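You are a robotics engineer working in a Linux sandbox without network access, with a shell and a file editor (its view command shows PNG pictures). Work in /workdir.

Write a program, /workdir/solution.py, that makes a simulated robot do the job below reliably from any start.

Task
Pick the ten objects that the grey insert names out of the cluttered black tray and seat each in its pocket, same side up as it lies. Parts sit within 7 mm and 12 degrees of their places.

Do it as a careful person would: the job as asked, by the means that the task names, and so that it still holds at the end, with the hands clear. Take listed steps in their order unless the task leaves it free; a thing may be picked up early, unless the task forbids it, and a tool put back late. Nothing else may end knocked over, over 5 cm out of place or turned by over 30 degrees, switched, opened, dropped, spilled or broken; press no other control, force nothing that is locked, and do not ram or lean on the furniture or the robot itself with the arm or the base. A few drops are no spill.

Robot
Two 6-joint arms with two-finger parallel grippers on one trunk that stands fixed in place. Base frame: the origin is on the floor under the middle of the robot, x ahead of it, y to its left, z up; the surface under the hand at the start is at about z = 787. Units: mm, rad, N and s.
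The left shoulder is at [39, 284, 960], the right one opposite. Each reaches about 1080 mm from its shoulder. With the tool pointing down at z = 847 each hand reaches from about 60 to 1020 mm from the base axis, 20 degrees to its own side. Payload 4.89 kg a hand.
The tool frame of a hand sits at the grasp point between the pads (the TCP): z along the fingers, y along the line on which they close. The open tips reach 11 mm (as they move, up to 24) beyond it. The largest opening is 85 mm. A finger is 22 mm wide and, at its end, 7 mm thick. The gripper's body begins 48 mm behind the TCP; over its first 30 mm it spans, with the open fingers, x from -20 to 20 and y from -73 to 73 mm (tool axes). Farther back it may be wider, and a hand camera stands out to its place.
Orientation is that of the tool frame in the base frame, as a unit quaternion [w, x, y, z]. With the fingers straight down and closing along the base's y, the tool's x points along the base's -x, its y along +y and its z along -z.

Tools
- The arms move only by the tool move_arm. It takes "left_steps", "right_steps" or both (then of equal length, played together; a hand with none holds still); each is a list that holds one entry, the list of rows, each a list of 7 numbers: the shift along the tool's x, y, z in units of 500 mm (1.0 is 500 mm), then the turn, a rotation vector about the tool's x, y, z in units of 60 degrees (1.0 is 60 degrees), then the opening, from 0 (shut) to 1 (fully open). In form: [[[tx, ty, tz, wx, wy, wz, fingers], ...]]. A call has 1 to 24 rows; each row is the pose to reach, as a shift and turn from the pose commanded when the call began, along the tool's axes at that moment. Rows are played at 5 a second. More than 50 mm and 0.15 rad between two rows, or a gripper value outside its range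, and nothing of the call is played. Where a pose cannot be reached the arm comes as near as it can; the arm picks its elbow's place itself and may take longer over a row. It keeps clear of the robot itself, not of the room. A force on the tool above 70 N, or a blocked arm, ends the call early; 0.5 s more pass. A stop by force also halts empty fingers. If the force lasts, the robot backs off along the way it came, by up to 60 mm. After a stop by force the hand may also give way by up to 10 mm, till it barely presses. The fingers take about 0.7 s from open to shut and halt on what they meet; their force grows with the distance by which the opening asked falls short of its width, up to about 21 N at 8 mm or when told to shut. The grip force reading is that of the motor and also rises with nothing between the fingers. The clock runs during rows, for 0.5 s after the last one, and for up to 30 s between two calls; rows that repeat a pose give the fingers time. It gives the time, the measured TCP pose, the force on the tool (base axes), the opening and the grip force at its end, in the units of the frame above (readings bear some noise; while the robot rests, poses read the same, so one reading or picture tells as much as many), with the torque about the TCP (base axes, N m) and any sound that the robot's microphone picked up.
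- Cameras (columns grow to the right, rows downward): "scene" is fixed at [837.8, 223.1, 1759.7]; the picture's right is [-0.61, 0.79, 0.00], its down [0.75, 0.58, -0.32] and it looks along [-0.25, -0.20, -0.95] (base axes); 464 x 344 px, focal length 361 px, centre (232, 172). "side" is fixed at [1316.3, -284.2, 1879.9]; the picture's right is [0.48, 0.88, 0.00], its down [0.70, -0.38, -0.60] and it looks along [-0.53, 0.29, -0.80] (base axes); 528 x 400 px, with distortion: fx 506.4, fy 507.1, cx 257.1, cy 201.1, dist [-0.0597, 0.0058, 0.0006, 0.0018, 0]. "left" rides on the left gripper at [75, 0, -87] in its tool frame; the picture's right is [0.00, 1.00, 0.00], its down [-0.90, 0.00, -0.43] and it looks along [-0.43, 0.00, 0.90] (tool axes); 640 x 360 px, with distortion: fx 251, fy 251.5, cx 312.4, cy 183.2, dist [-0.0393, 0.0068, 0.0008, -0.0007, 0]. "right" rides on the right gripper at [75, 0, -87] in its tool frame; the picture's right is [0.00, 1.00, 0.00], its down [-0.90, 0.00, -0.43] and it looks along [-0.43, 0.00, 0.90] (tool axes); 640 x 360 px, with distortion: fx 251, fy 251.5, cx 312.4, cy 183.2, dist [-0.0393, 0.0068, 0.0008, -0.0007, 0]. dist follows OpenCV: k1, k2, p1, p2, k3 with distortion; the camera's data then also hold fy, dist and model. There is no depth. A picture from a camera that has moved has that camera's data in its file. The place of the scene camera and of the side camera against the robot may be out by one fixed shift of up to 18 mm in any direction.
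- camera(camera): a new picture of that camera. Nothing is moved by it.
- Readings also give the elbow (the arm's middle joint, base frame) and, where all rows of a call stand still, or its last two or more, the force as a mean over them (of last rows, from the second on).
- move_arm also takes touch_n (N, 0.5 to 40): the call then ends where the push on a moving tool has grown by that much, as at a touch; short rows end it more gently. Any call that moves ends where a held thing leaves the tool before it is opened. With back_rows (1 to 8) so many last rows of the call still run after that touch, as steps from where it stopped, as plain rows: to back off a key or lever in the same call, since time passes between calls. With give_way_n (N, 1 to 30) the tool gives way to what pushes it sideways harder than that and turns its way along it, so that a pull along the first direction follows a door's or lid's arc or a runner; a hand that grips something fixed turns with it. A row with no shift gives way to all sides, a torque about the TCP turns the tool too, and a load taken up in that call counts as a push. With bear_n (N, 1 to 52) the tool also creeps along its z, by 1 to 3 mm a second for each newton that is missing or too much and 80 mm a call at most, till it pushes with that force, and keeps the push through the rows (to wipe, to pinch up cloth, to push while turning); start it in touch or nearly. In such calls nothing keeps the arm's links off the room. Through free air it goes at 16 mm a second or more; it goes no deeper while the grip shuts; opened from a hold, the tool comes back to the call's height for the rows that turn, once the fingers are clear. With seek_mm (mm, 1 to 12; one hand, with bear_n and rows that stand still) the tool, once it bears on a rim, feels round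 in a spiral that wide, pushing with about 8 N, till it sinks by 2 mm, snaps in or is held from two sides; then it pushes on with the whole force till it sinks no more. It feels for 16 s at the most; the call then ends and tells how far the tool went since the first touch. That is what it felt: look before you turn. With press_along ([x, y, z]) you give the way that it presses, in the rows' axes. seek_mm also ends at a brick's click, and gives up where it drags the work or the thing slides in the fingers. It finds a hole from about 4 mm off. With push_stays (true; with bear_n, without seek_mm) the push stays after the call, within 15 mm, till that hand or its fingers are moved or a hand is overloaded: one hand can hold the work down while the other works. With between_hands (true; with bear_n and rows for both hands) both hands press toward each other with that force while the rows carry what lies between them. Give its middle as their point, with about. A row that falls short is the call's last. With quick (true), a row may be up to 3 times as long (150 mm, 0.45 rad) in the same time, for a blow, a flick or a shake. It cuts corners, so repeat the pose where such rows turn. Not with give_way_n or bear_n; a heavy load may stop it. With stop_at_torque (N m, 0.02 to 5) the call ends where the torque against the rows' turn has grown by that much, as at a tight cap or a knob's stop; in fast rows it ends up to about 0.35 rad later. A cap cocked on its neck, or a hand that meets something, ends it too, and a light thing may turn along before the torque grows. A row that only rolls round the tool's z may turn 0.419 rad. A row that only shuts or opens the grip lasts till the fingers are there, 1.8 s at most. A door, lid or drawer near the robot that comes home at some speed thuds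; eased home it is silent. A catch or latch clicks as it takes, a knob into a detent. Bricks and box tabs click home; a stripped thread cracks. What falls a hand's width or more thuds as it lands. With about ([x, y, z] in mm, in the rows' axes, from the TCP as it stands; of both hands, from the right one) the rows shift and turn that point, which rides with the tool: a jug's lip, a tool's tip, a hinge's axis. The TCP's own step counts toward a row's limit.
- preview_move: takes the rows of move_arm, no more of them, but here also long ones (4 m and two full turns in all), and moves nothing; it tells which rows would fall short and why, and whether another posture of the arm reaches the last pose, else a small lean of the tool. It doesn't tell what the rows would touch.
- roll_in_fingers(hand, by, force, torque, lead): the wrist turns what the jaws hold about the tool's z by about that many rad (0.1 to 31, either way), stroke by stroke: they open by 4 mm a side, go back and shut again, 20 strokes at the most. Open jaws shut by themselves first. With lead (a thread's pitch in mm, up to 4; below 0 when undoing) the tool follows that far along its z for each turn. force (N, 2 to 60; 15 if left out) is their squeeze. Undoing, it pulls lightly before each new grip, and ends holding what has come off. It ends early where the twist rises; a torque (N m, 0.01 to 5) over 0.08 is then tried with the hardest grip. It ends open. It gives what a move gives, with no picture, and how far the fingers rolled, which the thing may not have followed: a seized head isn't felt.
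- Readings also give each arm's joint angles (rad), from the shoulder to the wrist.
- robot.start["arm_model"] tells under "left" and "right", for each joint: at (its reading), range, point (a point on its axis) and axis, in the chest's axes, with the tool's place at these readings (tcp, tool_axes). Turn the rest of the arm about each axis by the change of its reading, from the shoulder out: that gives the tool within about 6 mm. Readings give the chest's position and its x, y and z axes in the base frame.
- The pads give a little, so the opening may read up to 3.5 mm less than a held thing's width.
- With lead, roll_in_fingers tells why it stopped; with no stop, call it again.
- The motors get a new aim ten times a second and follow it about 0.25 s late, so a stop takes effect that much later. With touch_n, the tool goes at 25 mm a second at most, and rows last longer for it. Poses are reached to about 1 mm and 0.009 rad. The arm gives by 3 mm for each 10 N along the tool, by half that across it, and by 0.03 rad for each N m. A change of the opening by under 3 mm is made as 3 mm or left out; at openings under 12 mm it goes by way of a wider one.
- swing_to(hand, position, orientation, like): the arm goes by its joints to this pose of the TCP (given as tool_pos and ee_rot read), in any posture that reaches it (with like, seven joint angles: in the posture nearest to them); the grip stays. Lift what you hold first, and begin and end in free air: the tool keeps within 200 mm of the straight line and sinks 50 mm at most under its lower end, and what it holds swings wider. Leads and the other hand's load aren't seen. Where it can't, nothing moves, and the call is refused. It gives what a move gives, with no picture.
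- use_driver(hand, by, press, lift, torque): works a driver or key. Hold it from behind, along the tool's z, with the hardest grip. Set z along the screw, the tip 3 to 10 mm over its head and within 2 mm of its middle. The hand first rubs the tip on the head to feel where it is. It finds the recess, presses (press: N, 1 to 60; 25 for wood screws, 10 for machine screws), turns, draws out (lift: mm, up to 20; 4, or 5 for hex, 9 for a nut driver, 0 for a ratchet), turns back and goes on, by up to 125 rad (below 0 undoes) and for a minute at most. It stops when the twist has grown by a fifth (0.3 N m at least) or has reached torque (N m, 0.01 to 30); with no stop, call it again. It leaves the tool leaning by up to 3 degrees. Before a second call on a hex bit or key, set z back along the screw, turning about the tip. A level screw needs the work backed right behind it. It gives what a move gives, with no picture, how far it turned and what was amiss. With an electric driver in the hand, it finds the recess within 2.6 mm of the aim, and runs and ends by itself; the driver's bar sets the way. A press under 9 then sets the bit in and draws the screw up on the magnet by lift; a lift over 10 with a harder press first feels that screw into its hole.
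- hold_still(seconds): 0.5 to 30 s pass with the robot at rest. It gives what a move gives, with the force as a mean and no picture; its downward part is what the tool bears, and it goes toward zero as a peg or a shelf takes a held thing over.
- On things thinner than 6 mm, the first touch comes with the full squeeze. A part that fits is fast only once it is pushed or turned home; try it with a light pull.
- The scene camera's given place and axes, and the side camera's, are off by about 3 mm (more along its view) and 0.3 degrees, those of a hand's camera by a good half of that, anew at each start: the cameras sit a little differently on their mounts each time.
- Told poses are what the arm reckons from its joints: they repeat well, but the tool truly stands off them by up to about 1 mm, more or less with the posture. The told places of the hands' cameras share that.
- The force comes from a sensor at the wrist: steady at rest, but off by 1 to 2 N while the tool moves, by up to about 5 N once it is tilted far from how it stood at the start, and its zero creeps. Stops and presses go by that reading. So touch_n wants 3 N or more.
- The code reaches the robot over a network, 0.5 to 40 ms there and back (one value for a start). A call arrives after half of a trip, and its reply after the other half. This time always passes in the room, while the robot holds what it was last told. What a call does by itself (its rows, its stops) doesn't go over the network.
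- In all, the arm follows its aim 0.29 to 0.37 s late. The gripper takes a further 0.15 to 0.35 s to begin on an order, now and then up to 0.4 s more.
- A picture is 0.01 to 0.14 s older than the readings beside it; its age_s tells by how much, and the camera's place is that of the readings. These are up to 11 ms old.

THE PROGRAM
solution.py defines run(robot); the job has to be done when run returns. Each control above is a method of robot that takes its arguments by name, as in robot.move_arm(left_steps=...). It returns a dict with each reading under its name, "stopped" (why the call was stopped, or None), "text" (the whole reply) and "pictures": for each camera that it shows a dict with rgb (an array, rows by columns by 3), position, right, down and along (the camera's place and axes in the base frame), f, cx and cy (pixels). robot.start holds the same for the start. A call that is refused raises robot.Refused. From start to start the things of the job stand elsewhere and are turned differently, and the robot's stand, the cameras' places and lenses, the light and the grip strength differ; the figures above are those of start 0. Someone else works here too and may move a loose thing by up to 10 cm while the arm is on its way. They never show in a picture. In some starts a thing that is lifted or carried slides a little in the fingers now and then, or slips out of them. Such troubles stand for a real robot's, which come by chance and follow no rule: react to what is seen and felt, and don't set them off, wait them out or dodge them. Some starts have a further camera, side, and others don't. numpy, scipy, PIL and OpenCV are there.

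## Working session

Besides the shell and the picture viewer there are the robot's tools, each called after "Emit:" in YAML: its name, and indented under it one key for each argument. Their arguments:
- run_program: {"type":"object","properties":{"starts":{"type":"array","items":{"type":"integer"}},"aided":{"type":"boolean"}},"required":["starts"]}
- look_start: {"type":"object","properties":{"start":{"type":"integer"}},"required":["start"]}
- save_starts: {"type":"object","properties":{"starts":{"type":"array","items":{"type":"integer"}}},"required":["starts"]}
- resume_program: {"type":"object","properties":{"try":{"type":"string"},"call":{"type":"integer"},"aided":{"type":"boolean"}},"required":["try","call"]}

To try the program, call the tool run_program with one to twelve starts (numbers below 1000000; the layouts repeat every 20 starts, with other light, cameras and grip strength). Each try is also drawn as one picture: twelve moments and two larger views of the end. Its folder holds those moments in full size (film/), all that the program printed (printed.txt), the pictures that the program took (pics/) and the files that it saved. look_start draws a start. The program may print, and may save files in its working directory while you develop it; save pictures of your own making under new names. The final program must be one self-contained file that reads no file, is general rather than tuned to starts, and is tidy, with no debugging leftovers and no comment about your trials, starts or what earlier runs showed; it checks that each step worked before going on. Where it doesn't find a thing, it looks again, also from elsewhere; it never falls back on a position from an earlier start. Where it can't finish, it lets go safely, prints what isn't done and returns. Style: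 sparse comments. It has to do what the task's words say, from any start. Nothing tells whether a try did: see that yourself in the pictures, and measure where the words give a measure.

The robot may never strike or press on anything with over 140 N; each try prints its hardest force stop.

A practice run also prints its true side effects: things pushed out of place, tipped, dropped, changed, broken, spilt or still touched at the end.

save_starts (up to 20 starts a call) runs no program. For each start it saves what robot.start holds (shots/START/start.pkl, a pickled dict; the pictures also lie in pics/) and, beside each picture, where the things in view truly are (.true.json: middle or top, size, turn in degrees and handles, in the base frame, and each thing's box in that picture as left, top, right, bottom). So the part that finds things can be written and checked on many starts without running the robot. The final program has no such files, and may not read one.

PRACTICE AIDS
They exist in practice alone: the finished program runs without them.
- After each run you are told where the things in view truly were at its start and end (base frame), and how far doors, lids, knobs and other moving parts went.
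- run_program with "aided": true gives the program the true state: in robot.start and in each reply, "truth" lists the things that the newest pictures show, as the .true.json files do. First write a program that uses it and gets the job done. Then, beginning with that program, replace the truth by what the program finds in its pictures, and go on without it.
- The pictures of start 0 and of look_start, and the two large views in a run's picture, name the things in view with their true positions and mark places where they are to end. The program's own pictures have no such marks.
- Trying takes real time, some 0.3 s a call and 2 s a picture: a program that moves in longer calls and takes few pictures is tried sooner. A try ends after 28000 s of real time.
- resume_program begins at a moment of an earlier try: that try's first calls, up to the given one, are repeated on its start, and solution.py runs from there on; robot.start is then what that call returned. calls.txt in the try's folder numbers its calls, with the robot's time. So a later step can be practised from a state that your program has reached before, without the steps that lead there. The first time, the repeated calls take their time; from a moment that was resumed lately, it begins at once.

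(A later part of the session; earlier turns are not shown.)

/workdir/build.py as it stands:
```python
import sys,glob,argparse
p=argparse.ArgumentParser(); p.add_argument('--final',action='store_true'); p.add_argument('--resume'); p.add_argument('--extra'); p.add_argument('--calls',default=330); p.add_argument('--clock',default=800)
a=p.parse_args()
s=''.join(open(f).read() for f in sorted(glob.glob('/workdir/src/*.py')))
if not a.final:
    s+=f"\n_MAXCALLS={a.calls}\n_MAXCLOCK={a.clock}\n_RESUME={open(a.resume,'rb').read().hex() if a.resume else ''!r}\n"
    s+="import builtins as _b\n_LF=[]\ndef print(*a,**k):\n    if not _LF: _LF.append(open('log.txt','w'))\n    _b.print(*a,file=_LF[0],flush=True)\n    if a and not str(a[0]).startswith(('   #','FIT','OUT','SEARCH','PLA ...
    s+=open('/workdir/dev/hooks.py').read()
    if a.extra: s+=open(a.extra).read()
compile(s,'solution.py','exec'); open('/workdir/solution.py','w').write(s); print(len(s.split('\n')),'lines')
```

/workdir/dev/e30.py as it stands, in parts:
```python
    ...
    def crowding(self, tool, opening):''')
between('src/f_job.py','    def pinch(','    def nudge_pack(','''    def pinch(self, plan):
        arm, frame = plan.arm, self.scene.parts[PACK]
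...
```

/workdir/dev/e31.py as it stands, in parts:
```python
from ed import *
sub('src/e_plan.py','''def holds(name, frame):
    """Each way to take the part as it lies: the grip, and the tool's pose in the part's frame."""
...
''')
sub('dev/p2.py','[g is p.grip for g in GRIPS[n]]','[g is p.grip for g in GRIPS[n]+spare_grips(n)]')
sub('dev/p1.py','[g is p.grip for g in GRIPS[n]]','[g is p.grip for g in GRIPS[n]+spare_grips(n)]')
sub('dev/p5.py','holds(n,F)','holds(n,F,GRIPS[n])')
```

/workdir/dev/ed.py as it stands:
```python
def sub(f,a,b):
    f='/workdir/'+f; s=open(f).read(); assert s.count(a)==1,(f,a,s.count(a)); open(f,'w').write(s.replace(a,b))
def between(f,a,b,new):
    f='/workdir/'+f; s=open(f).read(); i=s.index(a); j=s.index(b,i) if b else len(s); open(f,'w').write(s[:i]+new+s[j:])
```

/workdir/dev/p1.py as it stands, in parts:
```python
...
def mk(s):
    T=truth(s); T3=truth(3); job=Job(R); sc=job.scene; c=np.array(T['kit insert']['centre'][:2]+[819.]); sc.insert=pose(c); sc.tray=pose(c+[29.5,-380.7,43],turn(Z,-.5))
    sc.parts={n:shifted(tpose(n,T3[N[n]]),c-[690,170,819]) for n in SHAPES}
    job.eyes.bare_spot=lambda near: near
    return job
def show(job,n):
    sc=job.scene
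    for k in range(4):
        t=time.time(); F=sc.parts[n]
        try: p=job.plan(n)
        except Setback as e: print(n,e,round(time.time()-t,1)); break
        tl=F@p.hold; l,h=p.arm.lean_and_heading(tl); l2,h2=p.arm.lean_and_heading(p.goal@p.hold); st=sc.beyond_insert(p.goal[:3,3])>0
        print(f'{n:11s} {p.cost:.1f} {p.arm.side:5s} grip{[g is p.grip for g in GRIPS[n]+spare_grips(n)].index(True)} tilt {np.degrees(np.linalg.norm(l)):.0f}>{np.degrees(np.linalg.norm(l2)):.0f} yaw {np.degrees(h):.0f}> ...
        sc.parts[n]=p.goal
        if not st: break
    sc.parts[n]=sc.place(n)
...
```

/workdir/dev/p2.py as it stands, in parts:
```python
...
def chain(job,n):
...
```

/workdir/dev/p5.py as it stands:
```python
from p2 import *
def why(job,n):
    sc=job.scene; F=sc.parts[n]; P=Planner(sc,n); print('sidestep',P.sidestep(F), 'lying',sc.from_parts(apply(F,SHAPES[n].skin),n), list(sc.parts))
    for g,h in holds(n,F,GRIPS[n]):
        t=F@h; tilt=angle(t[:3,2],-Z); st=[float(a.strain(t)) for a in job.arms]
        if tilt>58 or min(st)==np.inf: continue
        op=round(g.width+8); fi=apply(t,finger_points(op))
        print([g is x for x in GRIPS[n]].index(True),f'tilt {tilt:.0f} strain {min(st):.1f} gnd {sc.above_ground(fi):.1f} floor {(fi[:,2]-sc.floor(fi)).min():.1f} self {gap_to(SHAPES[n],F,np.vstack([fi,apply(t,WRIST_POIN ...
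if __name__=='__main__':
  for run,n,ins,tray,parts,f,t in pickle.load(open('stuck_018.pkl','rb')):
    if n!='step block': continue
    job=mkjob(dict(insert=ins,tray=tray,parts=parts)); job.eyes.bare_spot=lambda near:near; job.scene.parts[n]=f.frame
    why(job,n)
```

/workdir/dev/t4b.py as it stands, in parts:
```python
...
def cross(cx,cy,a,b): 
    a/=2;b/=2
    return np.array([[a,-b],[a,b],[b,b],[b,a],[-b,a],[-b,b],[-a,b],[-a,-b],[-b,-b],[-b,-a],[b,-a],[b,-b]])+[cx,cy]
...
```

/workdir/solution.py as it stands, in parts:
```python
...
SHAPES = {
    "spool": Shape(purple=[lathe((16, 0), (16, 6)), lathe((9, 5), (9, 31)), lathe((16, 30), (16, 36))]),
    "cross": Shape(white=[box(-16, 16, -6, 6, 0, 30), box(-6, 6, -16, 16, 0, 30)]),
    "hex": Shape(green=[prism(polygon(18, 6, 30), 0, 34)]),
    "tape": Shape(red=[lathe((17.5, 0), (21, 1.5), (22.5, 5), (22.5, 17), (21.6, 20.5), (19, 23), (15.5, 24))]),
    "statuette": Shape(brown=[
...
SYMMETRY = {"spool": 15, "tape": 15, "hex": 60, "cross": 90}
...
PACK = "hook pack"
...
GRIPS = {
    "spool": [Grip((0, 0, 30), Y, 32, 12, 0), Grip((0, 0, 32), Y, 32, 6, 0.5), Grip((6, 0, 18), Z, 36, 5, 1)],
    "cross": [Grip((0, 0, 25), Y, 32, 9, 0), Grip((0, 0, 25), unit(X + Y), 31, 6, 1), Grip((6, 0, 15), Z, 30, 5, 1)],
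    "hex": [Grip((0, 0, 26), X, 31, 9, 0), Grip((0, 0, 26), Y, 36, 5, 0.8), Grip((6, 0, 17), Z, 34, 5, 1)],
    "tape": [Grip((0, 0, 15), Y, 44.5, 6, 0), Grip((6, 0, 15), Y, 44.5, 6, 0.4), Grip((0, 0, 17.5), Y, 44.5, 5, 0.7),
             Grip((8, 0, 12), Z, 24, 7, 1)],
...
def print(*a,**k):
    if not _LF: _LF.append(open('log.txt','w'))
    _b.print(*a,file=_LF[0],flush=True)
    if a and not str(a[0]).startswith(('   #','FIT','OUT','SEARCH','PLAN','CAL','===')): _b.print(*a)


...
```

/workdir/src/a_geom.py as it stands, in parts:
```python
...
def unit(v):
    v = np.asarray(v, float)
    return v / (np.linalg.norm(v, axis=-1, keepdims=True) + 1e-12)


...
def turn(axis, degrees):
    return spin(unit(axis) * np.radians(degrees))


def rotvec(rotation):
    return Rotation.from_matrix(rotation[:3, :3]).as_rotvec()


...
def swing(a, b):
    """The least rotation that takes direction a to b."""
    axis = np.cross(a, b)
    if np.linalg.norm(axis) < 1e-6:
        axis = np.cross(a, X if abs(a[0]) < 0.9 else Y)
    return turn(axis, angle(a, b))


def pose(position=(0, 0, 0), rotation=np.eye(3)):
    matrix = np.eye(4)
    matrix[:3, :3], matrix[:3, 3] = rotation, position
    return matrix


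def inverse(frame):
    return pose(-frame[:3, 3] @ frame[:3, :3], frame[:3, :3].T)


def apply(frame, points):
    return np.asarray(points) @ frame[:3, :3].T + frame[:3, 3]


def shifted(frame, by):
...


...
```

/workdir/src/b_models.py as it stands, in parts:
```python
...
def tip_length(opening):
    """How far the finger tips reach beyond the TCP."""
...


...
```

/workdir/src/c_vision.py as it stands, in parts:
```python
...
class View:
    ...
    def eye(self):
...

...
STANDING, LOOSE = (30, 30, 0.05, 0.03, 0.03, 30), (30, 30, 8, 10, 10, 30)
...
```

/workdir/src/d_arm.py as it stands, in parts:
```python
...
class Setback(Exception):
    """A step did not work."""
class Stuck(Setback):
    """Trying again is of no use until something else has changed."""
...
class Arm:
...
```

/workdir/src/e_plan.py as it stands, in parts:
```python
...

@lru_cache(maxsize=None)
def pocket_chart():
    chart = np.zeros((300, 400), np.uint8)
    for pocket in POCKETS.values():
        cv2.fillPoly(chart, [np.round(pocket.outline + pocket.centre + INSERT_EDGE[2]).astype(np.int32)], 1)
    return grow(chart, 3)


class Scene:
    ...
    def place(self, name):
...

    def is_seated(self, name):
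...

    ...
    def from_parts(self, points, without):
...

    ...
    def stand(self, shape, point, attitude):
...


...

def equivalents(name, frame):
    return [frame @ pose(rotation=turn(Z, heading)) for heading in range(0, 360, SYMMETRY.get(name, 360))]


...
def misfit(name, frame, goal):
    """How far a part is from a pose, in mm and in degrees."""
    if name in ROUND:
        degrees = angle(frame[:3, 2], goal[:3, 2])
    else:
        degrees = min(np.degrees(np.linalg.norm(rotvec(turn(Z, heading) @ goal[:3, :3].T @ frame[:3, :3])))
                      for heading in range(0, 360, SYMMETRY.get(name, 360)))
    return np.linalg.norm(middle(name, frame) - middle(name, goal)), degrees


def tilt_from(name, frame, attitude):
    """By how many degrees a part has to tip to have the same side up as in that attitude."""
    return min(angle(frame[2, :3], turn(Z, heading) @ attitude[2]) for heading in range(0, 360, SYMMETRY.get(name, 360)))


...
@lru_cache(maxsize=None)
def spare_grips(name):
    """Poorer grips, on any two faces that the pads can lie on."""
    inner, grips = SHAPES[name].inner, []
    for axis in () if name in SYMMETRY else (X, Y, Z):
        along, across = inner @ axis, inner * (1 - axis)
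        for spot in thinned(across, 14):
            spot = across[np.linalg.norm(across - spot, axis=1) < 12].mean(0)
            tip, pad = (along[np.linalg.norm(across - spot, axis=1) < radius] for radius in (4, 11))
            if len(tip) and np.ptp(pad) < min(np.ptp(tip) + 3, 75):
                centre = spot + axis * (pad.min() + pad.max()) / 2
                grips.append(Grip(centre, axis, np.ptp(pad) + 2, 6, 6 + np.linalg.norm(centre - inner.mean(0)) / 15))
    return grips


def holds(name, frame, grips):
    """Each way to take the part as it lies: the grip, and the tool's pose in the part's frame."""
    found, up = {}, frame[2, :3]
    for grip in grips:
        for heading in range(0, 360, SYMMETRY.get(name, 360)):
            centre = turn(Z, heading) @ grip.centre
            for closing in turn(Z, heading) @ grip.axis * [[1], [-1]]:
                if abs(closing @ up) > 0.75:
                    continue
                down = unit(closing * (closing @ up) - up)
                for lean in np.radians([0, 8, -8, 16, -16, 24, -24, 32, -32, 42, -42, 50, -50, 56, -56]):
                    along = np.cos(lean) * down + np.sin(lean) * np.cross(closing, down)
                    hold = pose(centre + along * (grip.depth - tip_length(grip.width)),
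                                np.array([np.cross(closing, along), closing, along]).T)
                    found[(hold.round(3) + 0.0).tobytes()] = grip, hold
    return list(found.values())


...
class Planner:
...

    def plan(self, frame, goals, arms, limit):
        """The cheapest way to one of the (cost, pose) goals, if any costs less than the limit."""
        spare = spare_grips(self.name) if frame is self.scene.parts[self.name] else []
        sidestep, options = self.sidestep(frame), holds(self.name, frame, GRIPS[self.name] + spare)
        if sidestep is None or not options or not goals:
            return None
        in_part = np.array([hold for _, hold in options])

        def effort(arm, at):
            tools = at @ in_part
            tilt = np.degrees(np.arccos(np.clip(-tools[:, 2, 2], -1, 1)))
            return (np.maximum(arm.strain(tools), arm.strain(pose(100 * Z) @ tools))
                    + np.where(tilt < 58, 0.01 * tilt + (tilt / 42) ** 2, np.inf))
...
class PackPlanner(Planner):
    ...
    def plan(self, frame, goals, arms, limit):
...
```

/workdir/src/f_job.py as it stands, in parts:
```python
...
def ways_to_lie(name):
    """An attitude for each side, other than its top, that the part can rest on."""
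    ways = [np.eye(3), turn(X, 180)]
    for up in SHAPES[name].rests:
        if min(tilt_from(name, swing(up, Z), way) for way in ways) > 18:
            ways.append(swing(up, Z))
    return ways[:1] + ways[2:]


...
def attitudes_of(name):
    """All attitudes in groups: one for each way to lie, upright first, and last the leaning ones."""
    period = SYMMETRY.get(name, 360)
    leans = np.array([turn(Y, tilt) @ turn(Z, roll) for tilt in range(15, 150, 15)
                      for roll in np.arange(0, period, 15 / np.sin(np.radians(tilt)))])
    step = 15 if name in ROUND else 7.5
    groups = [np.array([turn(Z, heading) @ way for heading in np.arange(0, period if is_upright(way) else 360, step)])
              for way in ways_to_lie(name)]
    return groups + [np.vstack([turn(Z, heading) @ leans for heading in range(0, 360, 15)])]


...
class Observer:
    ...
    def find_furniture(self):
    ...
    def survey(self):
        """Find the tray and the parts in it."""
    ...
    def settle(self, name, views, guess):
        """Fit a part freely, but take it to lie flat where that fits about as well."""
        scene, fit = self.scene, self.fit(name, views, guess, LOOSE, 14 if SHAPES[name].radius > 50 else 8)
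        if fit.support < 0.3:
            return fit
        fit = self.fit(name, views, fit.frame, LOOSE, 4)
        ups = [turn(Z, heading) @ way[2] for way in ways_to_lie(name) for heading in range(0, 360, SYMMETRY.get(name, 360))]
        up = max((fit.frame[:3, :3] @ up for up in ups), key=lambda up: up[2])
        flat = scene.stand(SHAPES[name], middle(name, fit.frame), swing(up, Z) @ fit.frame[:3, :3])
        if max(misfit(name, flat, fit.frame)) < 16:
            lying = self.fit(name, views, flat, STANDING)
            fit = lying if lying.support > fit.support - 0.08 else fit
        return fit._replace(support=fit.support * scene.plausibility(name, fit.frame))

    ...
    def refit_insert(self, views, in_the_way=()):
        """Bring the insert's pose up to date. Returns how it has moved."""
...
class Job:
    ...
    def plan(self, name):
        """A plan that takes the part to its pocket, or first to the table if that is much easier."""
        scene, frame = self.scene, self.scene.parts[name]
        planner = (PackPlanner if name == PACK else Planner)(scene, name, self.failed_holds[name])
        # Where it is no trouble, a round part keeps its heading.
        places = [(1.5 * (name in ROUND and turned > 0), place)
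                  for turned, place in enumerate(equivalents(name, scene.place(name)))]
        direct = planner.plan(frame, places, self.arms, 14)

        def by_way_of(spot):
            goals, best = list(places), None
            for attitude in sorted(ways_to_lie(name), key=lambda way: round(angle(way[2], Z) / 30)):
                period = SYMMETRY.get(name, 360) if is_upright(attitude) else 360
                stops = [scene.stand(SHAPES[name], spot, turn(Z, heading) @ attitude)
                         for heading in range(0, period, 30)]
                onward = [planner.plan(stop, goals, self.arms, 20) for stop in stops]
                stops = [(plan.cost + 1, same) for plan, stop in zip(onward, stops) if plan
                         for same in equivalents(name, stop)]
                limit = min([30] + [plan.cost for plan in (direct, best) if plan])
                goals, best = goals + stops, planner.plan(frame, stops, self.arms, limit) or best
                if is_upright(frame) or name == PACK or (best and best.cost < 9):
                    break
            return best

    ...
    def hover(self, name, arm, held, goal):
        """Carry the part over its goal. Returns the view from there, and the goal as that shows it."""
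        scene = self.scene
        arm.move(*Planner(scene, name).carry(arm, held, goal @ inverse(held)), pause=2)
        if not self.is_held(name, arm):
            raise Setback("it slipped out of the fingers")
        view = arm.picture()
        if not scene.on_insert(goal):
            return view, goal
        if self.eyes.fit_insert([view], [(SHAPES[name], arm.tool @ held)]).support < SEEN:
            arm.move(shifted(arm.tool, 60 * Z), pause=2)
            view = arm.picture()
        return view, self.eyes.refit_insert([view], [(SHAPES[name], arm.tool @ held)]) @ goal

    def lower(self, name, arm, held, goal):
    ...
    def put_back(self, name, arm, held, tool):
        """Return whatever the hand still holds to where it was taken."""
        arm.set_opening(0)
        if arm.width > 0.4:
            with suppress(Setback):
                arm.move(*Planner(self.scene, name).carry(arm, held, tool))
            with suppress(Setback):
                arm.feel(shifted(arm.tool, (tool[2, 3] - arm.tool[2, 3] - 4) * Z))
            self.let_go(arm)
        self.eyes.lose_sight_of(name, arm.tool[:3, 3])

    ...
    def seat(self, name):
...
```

```bash
cd /workdir/dev && cat > e32.py <<'EOF'
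from ed import *
sub('src/e_plan.py','''    def plan(self, frame, goals, arms, limit):
        """The cheapest way to one of the (cost, pose) goals, if any costs less than the limit."""
        spare = spare_grips(self.name) if frame is self.scene.parts[self.name] else []
        sidestep, options = self.sidestep(frame), holds(self.name, frame, GRIPS[self.name] + spare)
''','''    def plan(self, frame, grips, goals, arms, limit):
        """The cheapest way to one of the (cost, pose) goals, if any costs less than the limit."""
        sidestep, options = self.sidestep(frame), holds(self.name, frame, grips)
''')
sub('src/e_plan.py','''    def plan(self, frame, goals, arms, limit):
        best = None
        for grip, roll, slant in product(GRIPS[PACK], ''','''    def plan(self, frame, grips, goals, arms, limit):
        best = None
        for grip, roll, slant in product(grips, ''')
sub('src/e_plan.py','''def spare_grips(name):
    """Poorer grips, on any two faces that the pads can lie on."""
    inner, grips = SHAPES[name].inner, []
    for axis in () if name in SYMMETRY else (X, Y, Z):''','''def all_grips(name):
    """The usual grips, and poorer ones on any two faces that the pads can lie on."""
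    inner, grips = SHAPES[name].inner, list(GRIPS[name])
    for axis in () if name in (*SYMMETRY, PACK) else (X, Y, Z):''')
sub('src/f_job.py','planner.plan(frame, places, self.arms, 14)','planner.plan(frame, all_grips(name), places, self.arms, 14)')
sub('src/f_job.py','planner.plan(stop, goals, self.arms, 20)','planner.plan(stop, GRIPS[name], goals, self.arms, 20)')
sub('src/f_job.py','planner.plan(frame, stops, self.arms, limit)','planner.plan(frame, all_grips(name), stops, self.arms, limit)')
sub('dev/p2.py','GRIPS[n]+spare_grips(n)','all_grips(n)')
sub('dev/p1.py','GRIPS[n]+spare_grips(n)','all_grips(n)')
EOF
python e32.py; cat > p7.py <<'EOF'
from p5 import *
for n in ('figure','stamp','connector'):
  for h in (10,100):
    job=mk(1); sc=job.scene; sc.parts={}; sc.parts[n]=sc.stand(SHAPES[n],apply(sc.insert,(-100,-400,0)),turn(Z,h)@turn(X,180)); print(n,h,chain(job,n),flush=True)
n='figure'
for w in ways_to_lie(n)[1:]:
    job=mk(1); sc=job.scene; sc.parts={}; sc.parts[n]=sc.stand(SHAPES[n],np.array([450,0,800.]),w); print(n,w[2],chain(job,n),flush=True)
sc.parts[n]=sc.stand(SHAPES[n],np.array([450,0,800.]),w); why(job,n)
EOF
timeout 560 python p7.py | cut -c1-150
```

```text
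figure 10  STUCK 2s
figure 100  STUCK 1s
stamp 10  [15.8 l g2 42>48 up90] [4.6 l g0 56>34] 6s
stamp 100  STUCK 3s
connector 10  [11.9 r g0 24>44 up112] [8.0 r g0 8>31 up90] [5.5 l g2 50>40] 13s
connector 100  [12.0 r g0 24>44 up112] [7.6 l g0 8>31 up90] [5.3 l g2 50>40] 12s
figure [ 0.26 -0.97  0.  ]  [14.9 r g2 42>33 up90] [6.7 l g0 56>34] 3s
figure [0.26 0.97 0.  ]  [14.7 l g3 42>33 up90] [6.4 l g0 56>34] 3s
figure [1. 0. 0.]  [10.8 r g1 32>58 up0] [0.9 l g0 0>0] 2s
sidestep [0. 0. 0.] lying 24.0 ['figure']
0 tilt 0 strain 0.0 gnd 57.7 floor 57.7 self -7.4 crowd 0.0 (np.float64(inf), 74)
0 tilt 8 strain 0.0 gnd 56.2 floor 56.2 self -3.3 crowd 0.0 (np.float64(inf), 74)
0 tilt 8 strain 0.0 gnd 56.2 floor 56.2 self -7.8 crowd 0.0 (np.float64(inf), 74)
0 tilt 16 strain 0.0 gnd 54.8 floor 54.8 self -5.7 crowd 0.0 (np.float64(inf), 74)
0 tilt 16 strain 0.0 gnd 54.8 floor 54.8 self -7.8 crowd 0.0 (np.float64(inf), 74)
0 tilt 24 strain 0.0 gnd 53.5 floor 53.5 self -7.4 crowd 0.0 (np.float64(inf), 74)
0 tilt 24 strain 0.1 gnd 53.5 floor 53.5 self -7.0 crowd 0.0 (np.float64(inf), 74)
0 tilt 32 strain 0.0 gnd 52.4 floor 52.4 self -7.3 crowd 0.0 (np.float64(inf), 74)
0 tilt 32 strain 0.1 gnd 52.4 floor 52.4 self -7.0 crowd 0.0 (np.float64(inf), 74)
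0 tilt 42 strain 0.0 gnd 51.3 floor 51.3 self -5.5 crowd 0.0 (np.float64(inf), 74)
0 tilt 42 strain 0.1 gnd 51.3 floor 51.3 self -4.2 crowd 0.0 (np.float64(inf), 74)
0 tilt 50 strain 0.0 gnd 50.6 floor 50.6 self -2.8 crowd 0.0 (np.float64(inf), 74)
0 tilt 56 strain 0.0 gnd 50.2 floor 50.2 self -1.5 crowd 0.0 (np.float64(2.5121074676513673), 74)
0 tilt 0 strain 0.8 gnd 57.7 floor 57.7 self -7.4 crowd 0.0 (np.float64(inf), 74)
0 tilt 8 strain 0.8 gnd 56.2 floor 56.2 self -4.0 crowd 0.0 (np.float64(inf), 74)
0 tilt 8 strain 0.8 gnd 56.2 floor 56.2 self -6.5 crowd 0.0 (np.float64(inf), 74)
0 tilt 16 strain 0.7 gnd 54.8 floor 54.8 self -6.7 crowd 0.0 (np.float64(inf), 74)
0 tilt 16 strain 0.8 gnd 54.8 floor 54.8 self -8.4 crowd 0.0 (np.float64(inf), 74)
0 tilt 24 strain 0.7 gnd 53.5 floor 53.5 self -7.0 crowd 0.0 (np.float64(inf), 74)
0 tilt 24 strain 0.9 gnd 53.5 floor 53.5 self -7.4 crowd 0.0 (np.float64(inf), 74)
0 tilt 32 strain 0.7 gnd 52.4 floor 52.4 self -7.0 crowd 0.0 (np.float64(inf), 74)
0 tilt 42 strain 0.7 gnd 51.3 floor 51.3 self -4.2 crowd 0.0 (np.float64(inf), 74)
1 tilt 0 strain 0.0 gnd 120.2 floor 120.2 self 5.5 crowd 0.0 (np.float64(0.0), 47)
1 tilt 8 strain 0.0 gnd 118.7 floor 118.7 self 5.5 crowd 0.0 (np.float64(0.0), 47)
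1 tilt 8 strain 0.0 gnd 118.7 floor 118.7 self 5.4 crowd 0.0 (np.float64(0.0), 47)
1 tilt 16 strain 0.0 gnd 117.4 floor 117.4 self 5.4 crowd 0.0 (np.float64(0.0), 47)
1 tilt 16 strain 0.1 gnd 117.4 floor 117.4 self 5.3 crowd 0.0 (np.float64(0.0), 47)
1 tilt 24 strain 0.0 gnd 116.3 floor 116.3 self 5.4 crowd 0.0 (np.float64(0.0), 47)
1 tilt 24 strain 0.1 gnd 116.3 floor 116.3 self 5.4 crowd 0.0 (np.float64(0.0), 47)
1 tilt 32 strain 0.0 gnd 115.3 floor 115.3 self 5.3 crowd 0.0 (np.float64(0.0), 47)
1 tilt 32 strain 0.1 gnd 115.3 floor 115.3 self 5.3 crowd 0.0 (np.float64(0.0), 47)
1 tilt 42 strain 0.0 gnd 114.4 floor 114.4 self 4.7 crowd 0.0 (np.float64(0.0), 47)
1 tilt 50 strain 0.0 gnd 113.9 floor 113.9 self 4.1 crowd 0.0 (np.float64(0.0), 47)
1 tilt 56 strain 0.0 gnd 113.8 floor 113.8 self 4.1 crowd 0.0 (np.float64(0.0), 47)
1 tilt 0 strain 0.8 gnd 120.2 floor 120.2 self 5.2 crowd 0.0 (np.float64(0.0), 47)
1 tilt 8 strain 0.8 gnd 118.7 floor 118.7 self 5.3 crowd 0.0 (np.float64(0.0), 47)
1 tilt 8 strain 0.8 gnd 118.7 floor 118.7 self 5.1 crowd 0.0 (np.float64(0.0), 47)
1 tilt 16 strain 0.7 gnd 117.4 floor 117.4 self 5.4 crowd 0.0 (np.float64(0.0), 47)
1 tilt 16 strain 0.8 gnd 117.4 floor 117.4 self 5.0 crowd 0.0 (np.float64(0.0), 47)
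1 tilt 24 strain 0.7 gnd 116.3 floor 116.3 self 5.4 crowd 0.0 (np.float64(0.0), 47)
1 tilt 24 strain 0.9 gnd 116.3 floor 116.3 self 5.2 crowd 0.0 (np.float64(0.0), 47)
1 tilt 32 strain 0.7 gnd 115.3 floor 115.3 self 5.3 crowd 0.0 (np.float64(0.0), 47)
2 tilt 0 strain 0.1 gnd 61.5 floor 61.5 self 1.2 crowd 0.0 (np.float64(0.0), 56)
2 tilt 8 strain 0.1 gnd 60.1 floor 60.1 self 0.4 crowd 0.0 (np.float64(0.0), 56)
2 tilt 8 strain 0.1 gnd 60.1 floor 60.1 self -0.2 crowd 0.0 (np.float64(0.0356161892414093), 56)
2 tilt 16 strain 0.1 gnd 58.8 floor 58.8 self 3.4 crowd 0.0 (np.float64(0.0), 56)
2 tilt 16 strain 0.1 gnd 58.8 floor 58.8 self 0.7 crowd 0.0 (np.float64(0.0), 56)
2 tilt 24 strain 0.1 gnd 57.6 floor 57.6 self 3.8 crowd 0.0 (np.float64(0.0), 56)
2 tilt 24 strain 0.1 gnd 57.6 floor 57.6 self 0.2 crowd 0.0 (np.float64(0.0), 56)
2 tilt 32 strain 0.1 gnd 56.7 floor 56.7 self 3.8 crowd 0.0 (np.float64(0.0), 56)
2 tilt 32 strain 0.2 gnd 56.7 floor 56.7 self 2.0 crowd 0.0 (np.float64(0.0), 56)
2 tilt 42 strain 0.0 gnd 55.9 floor 55.9 self 3.8 crowd 0.0 (np.float64(0.0), 56)
2 tilt 42 strain 0.2 gnd 55.9 floor 55.9 self 3.8 crowd 0.0 (np.float64(0.0), 56)
2 tilt 50 strain 0.0 gnd 55.5 floor 55.5 self 3.8 crowd 0.0 (np.float64(0.0), 56)
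2 tilt 50 strain 0.2 gnd 55.5 floor 55.5 self 3.8 crowd 0.0 (np.float64(0.0), 56)
2 tilt 56 strain 0.0 gnd 55.4 floor 55.4 self 3.8 crowd 0.0 (np.float64(0.0), 56)
2 tilt 56 strain 0.2 gnd 55.4 floor 55.4 self 3.8 crowd 0.0 (np.float64(0.0), 56)
2 tilt 0 strain 0.1 gnd 61.5 floor 61.5 self 1.2 crowd 0.0 (np.float64(0.0), 56)
2 tilt 8 strain 0.1 gnd 60.1 floor 60.1 self 0.0 crowd 0.0 (np.float64(0.007497136481106281), 56)
2 tilt 8 strain 0.1 gnd 60.1 floor 60.1 self 0.4 crowd 0.0 (np.float64(0.0), 56)
2 tilt 16 strain 0.1 gnd 58.8 floor 58.8 self 0.6 crowd 0.0 (np.float64(0.0), 56)
2 tilt 16 strain 0.1 gnd 58.8 floor 58.8 self 3.4 crowd 0.0 (np.float64(0.0), 56)
2 tilt 24 strain 0.1 gnd 57.6 floor 57.6 self 0.2 crowd 0.0 (np.float64(0.0), 56)
2 tilt 24 strain 0.2 gnd 57.6 floor 57.6 self 3.8 crowd 0.0 (np.float64(0.0), 56)
2 tilt 32 strain 0.1 gnd 56.7 floor 56.7 self 2.0 crowd 0.0 (np.float64(0.0), 56)
2 tilt 32 strain 0.2 gnd 56.7 floor 56.7 self 3.8 crowd 0.0 (np.float64(0.0), 56)
2 tilt 42 strain 0.0 gnd 55.9 floor 55.9 self 3.8 crowd 0.0 (np.float64(0.0), 56)
2 tilt 42 strain 0.2 gnd 55.9 floor 55.9 self 3.8 crowd 0.0 (np.float64(0.0), 56)
2 tilt 50 strain 0.0 gnd 55.5 floor 55.5 self 3.8 crowd 0.0 (np.float64(0.0), 56)
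2 tilt 50 strain 0.2 gnd 55.5 floor 55.5 self 3.8 crowd 0.0 (np.float64(0.0), 56)
2 tilt 56 strain 0.0 gnd 55.4 floor 55.4 self 3.8 crowd 0.0 (np.float64(0.0), 56)
2 tilt 56 strain 0.2 gnd 55.4 floor 55.4 self 3.7 crowd 0.0 (np.float64(0.0), 56)
3 tilt 0 strain 0.1 gnd 61.5 floor 61.5 self 1.2 crowd 0.0 (np.float64(0.0), 56)
3 tilt 8 strain 0.1 gnd 60.1 floor 60.1 self 0.0 crowd 0.0 (np.float64(0.014152783900499344), 56)
3 tilt 8 strain 0.1 gnd 60.1 floor 60.1 self 0.4 crowd 0.0 (np.float64(0.0), 56)
3 tilt 16 strain 0.1 gnd 58.8 floor 58.8 self 0.6 crowd 0.0 (np.float64(0.0), 56)
3 tilt 16 strain 0.1 gnd 58.8 floor 58.8 self 3.4 crowd 0.0 (np.float64(0.0), 56)
3 tilt 24 strain 0.1 gnd 57.6 floor 57.6 self 0.2 crowd 0.0 (np.float64(0.0), 56)
3 tilt 24 strain 0.2 gnd 57.6 floor 57.6 self 3.8 crowd 0.0 (np.float64(0.0), 56)
3 tilt 32 strain 0.1 gnd 56.7 floor 56.7 self 2.0 crowd 0.0 (np.float64(0.0), 56)
3 tilt 32 strain 0.2 gnd 56.7 floor 56.7 self 3.8 crowd 0.0 (np.float64(0.0), 56)
3 tilt 42 strain 0.0 gnd 55.9 floor 55.9 self 3.8 crowd 0.0 (np.float64(0.0), 56)
3 tilt 42 strain 0.2 gnd 55.9 floor 55.9 self 3.8 crowd 0.0 (np.float64(0.0), 56)
3 tilt 50 strain 0.0 gnd 55.5 floor 55.5 self 3.9 crowd 0.0 (np.float64(0.0), 56)
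3 tilt 50 strain 0.2 gnd 55.5 floor 55.5 self 3.8 crowd 0.0 (np.float64(0.0), 56)
3 tilt 56 strain 0.0 gnd 55.4 floor 55.4 self 3.8 crowd 0.0 (np.float64(0.0), 56)
3 tilt 56 strain 0.2 gnd 55.4 floor 55.4 self 3.8 crowd 0.0 (np.float64(0.0), 56)
3 tilt 0 strain 0.1 gnd 61.5 floor 61.5 self 1.2 crowd 0.0 (np.float64(0.0), 56)
3 tilt 8 strain 0.1 gnd 60.1 floor 60.1 self 0.4 crowd 0.0 (np.float64(0.0), 56)
3 tilt 8 strain 0.1 gnd 60.1 floor 60.1 self -0.2 crowd 0.0 (np.float64(0.037232790142297745), 56)
3 tilt 16 strain 0.1 gnd 58.8 floor 58.8 self 3.4 crowd 0.0 (np.float64(0.0), 56)
3 tilt 16 strain 0.1 gnd 58.8 floor 58.8 self 0.7 crowd 0.0 (np.float64(0.0), 56)
3 tilt 24 strain 0.1 gnd 57.6 floor 57.6 self 3.8 crowd 0.0 (np.float64(0.0), 56)
3 tilt 24 strain 0.1 gnd 57.6 floor 57.6 self 0.2 crowd 0.0 (np.float64(0.0), 56)
3 tilt 32 strain 0.1 gnd 56.7 floor 56.7 self 3.8 crowd 0.0 (np.float64(0.0), 56)
3 tilt 32 strain 0.2 gnd 56.7 floor 56.7 self 2.0 crowd 0.0 (np.float64(0.0), 56)
3 tilt 42 strain 0.0 gnd 55.9 floor 55.9 self 3.8 crowd 0.0 (np.float64(0.0), 56)
3 tilt 42 strain 0.2 gnd 55.9 floor 55.9 self 3.8 crowd 0.0 (np.float64(0.0), 56)
3 tilt 50 strain 0.0 gnd 55.5 floor 55.5 self 3.8 crowd 0.0 (np.float64(0.0), 56)
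3 tilt 50 strain 0.2 gnd 55.5 floor 55.5 self 3.8 crowd 0.0 (np.float64(0.0), 56)
3 tilt 56 strain 0.0 gnd 55.4 floor 55.4 self 3.8 crowd 0.0 (np.float64(0.0), 56)
3 tilt 56 strain 0.2 gnd 55.4 floor 55.4 self 3.8 crowd 0.0 (np.float64(0.0), 56)
```

```bash
cd /workdir/dev && cat > e33.py <<'EOF'
from ed import *
between('src/f_job.py','    """An attitude for each side, other','@lru_cache(maxsize=None)\ndef attitudes_of','''    """An attitude for each side that the part can rest on."""
    ways = [np.eye(3)]
    for up in SHAPES[name].rests:
        if min(tilt_from(name, swing(up, Z), way) for way in ways) > 18:
            ways.append(swing(up, Z))
    return ways


''')
sub('src/f_job.py','''    """All attitudes in groups: one for each way to lie, upright first, and last the leaning ones."""''','''    """Likely attitudes in groups: one for each way to lie, upright first, and last the leaning ones."""''')
sub('src/f_job.py','''              for way in ways_to_lie(name)]
    return groups''','''              for way in ways_to_lie(name) if way[2, 2] > -0.95]
    return groups''')
sub('src/f_job.py','''        fit = self.fit(name, views, fit.frame, LOOSE, 4)
        ups = [turn(Z, heading) @ way[2] for way in ways_to_lie(name) for heading in range(0, 360, SYMMETRY.get(name, 360))]
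''','''        frame, centre = fit.frame, SHAPES[name].middle
        if name in SYMMETRY and frame[2, 2] < -0.35:
            frame = frame @ pose(centre, turn(X, 180)) @ pose(-centre)
        fit = self.fit(name, views, frame, LOOSE, 4)
        ups = [same @ way[2] for way in ways_to_lie(name) for same in symmetries(name)]
''')
sub('src/e_plan.py','''def equivalents(name, frame):
    return [frame @ pose(rotation=turn(Z, heading)) for heading in range(0, 360, SYMMETRY.get(name, 360))]
''','''@lru_cache(maxsize=None)
def symmetries(name):
    return [turn(Z, heading) for heading in range(0, 360, SYMMETRY.get(name, 360))]


def equivalents(name, frame):
    return [frame @ pose(rotation=same) for same in symmetries(name)]
''')
sub('src/e_plan.py','''        degrees = min(np.degrees(np.linalg.norm(rotvec(turn(Z, heading) @ goal[:3, :3].T @ frame[:3, :3])))
                      for heading in range(0, 360, SYMMETRY.get(name, 360)))''','''        turned = goal[:3, :3].T @ frame[:3, :3]
        degrees = np.degrees(min(np.linalg.norm(rotvec(same @ turned)) for same in symmetries(name)))''')
sub('src/e_plan.py','turn(Z, heading) @ attitude[2]) for heading in range(0, 360, SYMMETRY.get(name, 360)))','same @ attitude[2]) for same in symmetries(name))')
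between('src/e_plan.py','    for grip in grips:\n        for heading','    return list(found.values())','''    for grip, same, side in product(grips, symmetries(name), (1, -1)):
        closing = side * same @ grip.axis
        if abs(closing @ up) > 0.75:
            continue
        down = unit(closing * (closing @ up) - up)
        upright = pose(same @ grip.centre, np.array([np.cross(closing, down), closing, down]).T)
        for hold in upright @ LEANS @ pose((grip.depth - tip_length(grip.width)) * Z):
            found[(hold.round(3) + 0.0).tobytes()] = grip, hold
''')
sub('src/e_plan.py','''@lru_cache(maxsize=None)
def pocket_chart''','''LEANS = np.array([pose(rotation=turn(Y, lean))
                  for lean in (0, 8, -8, 16, -16, 24, -24, 32, -32, 42, -42, 50, -50, 56, -56)])


@lru_cache(maxsize=None)
def pocket_chart''')
sub('src/f_job.py','''        planner = (PackPlanner if''','''        skin = apply(scene.place(name), SHAPES[name].skin)
        if scene.from_parts(np.vstack([skin + height * Z for height in (0, 15, 30)]), name) < 0:
            raise Stuck("another part lies over its pocket")
        planner = (PackPlanner if''')
sub('src/f_job.py','''        return view, self.eyes.refit_insert([view], [(SHAPES[name], arm.tool @ held)]) @ goal
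''','''        with suppress(Setback):
            goal = self.eyes.refit_insert([view], [(SHAPES[name], arm.tool @ held)]) @ goal
        return view, goal
''')
EOF
python e33.py; sed -i '$d' p7.py; timeout 280 python p7.py | cut -c1-150 & timeout 500 python p1.py 2 5; wait
```

```text
-- 2 [890. 270.]
spool       1.8 left  grip0 tilt 24>24 yaw -0>-0 op 47 side [0. 0.] gnd 16.4 5.7s 
cross       1.9 left  grip0 tilt 32>32 yaw -0>-0 op 47 side [0. 0.] gnd 6.3 0.0s 
statuette   5.7 left  grip2 tilt 42>42 yaw 0>0 op 46 side [0. 0.] gnd 17.8 0.4s 
hex         1.1 left  grip0 tilt 16>16 yaw -0>-30 op 46 side [0. 0.] gnd 7.9 0.0s 
step block  1.5 left  grip0 tilt 24>24 yaw -4>0 op 48 side [0. 0.] gnd 45.4 0.1s 
stamp       3.5 right grip1 tilt 0>0 yaw -1>0 op 68 side [0. 0.] gnd 1.8 0.5s STAGE up [0. 0. 1.]
stamp       0.7 left  grip0 tilt 16>16 yaw 0>0 op 75 side [0. 0.] gnd 18.7 0.0s 
figure      1.0 left  grip0 tilt 8>8 yaw -3>0 op 77 side [0. 0.] gnd 17.1 0.3s 
tape        2.0 right grip1 tilt 0>0 yaw -30>-30 op 60 side [-17.   7.] gnd 12.2 2.4s STAGE up [0. 0. 1.]
tape        0.1 left  grip0 tilt 0>0 yaw -15>-15 op 60 side [0. 0.] gnd 12.2 0.1s 
hook pack   1.1 left  grip0 tilt 45>45 yaw 61>90 op 36 side [-31.  17.] gnd 12.5 0.1s 
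connector   6.0 right grip2 tilt 8>8 yaw 0>0 op 34 side [0. 0.] gnd -1.5 0.6s STAGE up [0. 0. 1.]
connector   0.4 left  grip0 tilt 0>0 yaw 0>0 op 42 side [0. 0.] gnd 10.4 0.0s 
-- 5 [897. 367.]
spool       1.9 left  grip0 tilt 24>24 yaw -0>-0 op 47 side [0. 0.] gnd 16.4 0.1s 
cross       1.8 left  grip0 tilt 32>32 yaw -0>-0 op 47 side [0. 0.] gnd 6.3 0.0s 
statuette   3.5 left  grip0 tilt 32>32 yaw 0>0 op 67 side [0. 0.] gnd 4.2 0.2s 
hex         1.1 left  grip0 tilt 16>16 yaw -0>-30 op 46 side [0. 0.] gnd 7.9 0.0s 
step block  0.7 left  grip0 tilt 16>16 yaw -4>0 op 48 side [0. 0.] gnd 46.4 0.0s 
stamp       3.2 left  grip1 tilt 16>16 yaw -1>0 op 68 side [0. 0.] gnd 0.7 0.0s 
figure      0.3 left  grip0 tilt 0>0 yaw -3>0 op 77 side [0. 0.] gnd 18.6 0.0s 
tape        1.9 left  grip1 tilt 8>8 yaw -30>-30 op 60 side [-17.   7.] gnd 10.6 0.4s 
hook pack   1.1 left  grip0 tilt 45>45 yaw 61>90 op 36 side [-31.  17.] gnd 12.5 0.0s 
connector   6.7 right grip2 tilt 16>16 yaw 0>0 op 34 side [0. 0.] gnd -2.0 0.6s STAGE up [0. 0. 1.]
connector   0.4 left  grip0 tilt 0>0 yaw 0>0 op 42 side [0. 0.] gnd 10.4 0.0s 
figure 10  [17.7 r g0 0>7 up173] [15.6 r g1 42>41 up90] [6.7 l g0 56>34] 10s
figure 100  [17.3 l g0 8>1 up173] [15.5 l g1 42>41 up90] [6.7 l g0 56>34] 6s
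stamp 10  [12.7 r g1 0>4 up176] [10.9 r g2 42>44 up90] [4.8 l g0 56>34] 7s
stamp 100  [12.7 r g1 0>4 up176] [10.6 l g2 42>44 up90] [4.6 l g0 56>34] 8s
connector 10  [11.9 r g0 24>44 up112] [8.0 r g0 8>31 up90] [5.5 l g2 50>40] 11s
connector 100  [12.0 r g0 24>44 up112] [7.6 l g0 8>31 up90] [5.3 l g2 50>40] 10s
figure [ 0.12  0.   -0.99]  [16.7 l g0 0>0 up173] [15.3 r g1 32>51 up90] [6.4 l g0 56>34] 4s
figure [ 0.26 -0.97  0.  ]  [14.9 r g2 42>33 up90] [6.7 l g0 56>34] 3s
figure [0.26 0.97 0.  ]  [14.7 l g3 42>33 up90] [6.4 l g0 56>34] 3s
figure [1. 0. 0.]  [10.8 r g1 32>58 up0] [0.9 l g0 0>0] 2s
```

```bash
cd /workdir && cat > dev/x6.py <<'EOF'
_rng=np.random.default_rng(); _drops=[0]; _move=Arm.move; _ban=[False]
def move(self,*W,**k):
    f=_sys._getframe(1)
    if f.f_code.co_name=='hover' and len(W)>3 and f.f_locals['name']==PACK:
        _ban[0]=False
        if _drops[0]<1:
            _drops[0]+=1; _ban[0]=True
            ps=[self.tool]
            for w in W: ps+=self.between(ps[-1],w,45)
            ps=ps[1:]; j=int(_rng.integers(0,min(len(ps)-1,19))); o=inverse(self.tool)
            rows=[np.r_[s[:3,3]/500,rotvec(s)/np.radians(60),0 if i<j else min(1,(self.width+25)/85)].tolist() for i,s in enumerate(o@p for p in (ps+ps[-1:]*5)[:j+5])]
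            self.link.move(**{self.side+'_steps':[rows]}); self.opening=min(self.width,85)
            _move(self,shifted(self.tool,60*Z))
            raise Setback(f'DROP {j}/{len(ps)}')
    return _move(self,*W,**k)
Arm.move=move
_all=all_grips; _edge=int(_rng.integers(1,4))
def all_grips(n):
    g=_all(n)
    if n==PACK and _ban[0]: return [x if i//5==_edge else x._replace(cost=x.cost+5) for i,x in enumerate(g)]
    return g
def _CUSTOM(robot):
    j=Job(robot); j.eyes.find_furniture(); j.eyes.survey(); print('edge',_edge)
    for n in ('figure','tape',PACK): j.seat(n)
    print(j.scene.is_seated(PACK))
EOF
python build.py --extra dev/x6.py --calls 300 --clock 900
```

```text
2024 lines
```

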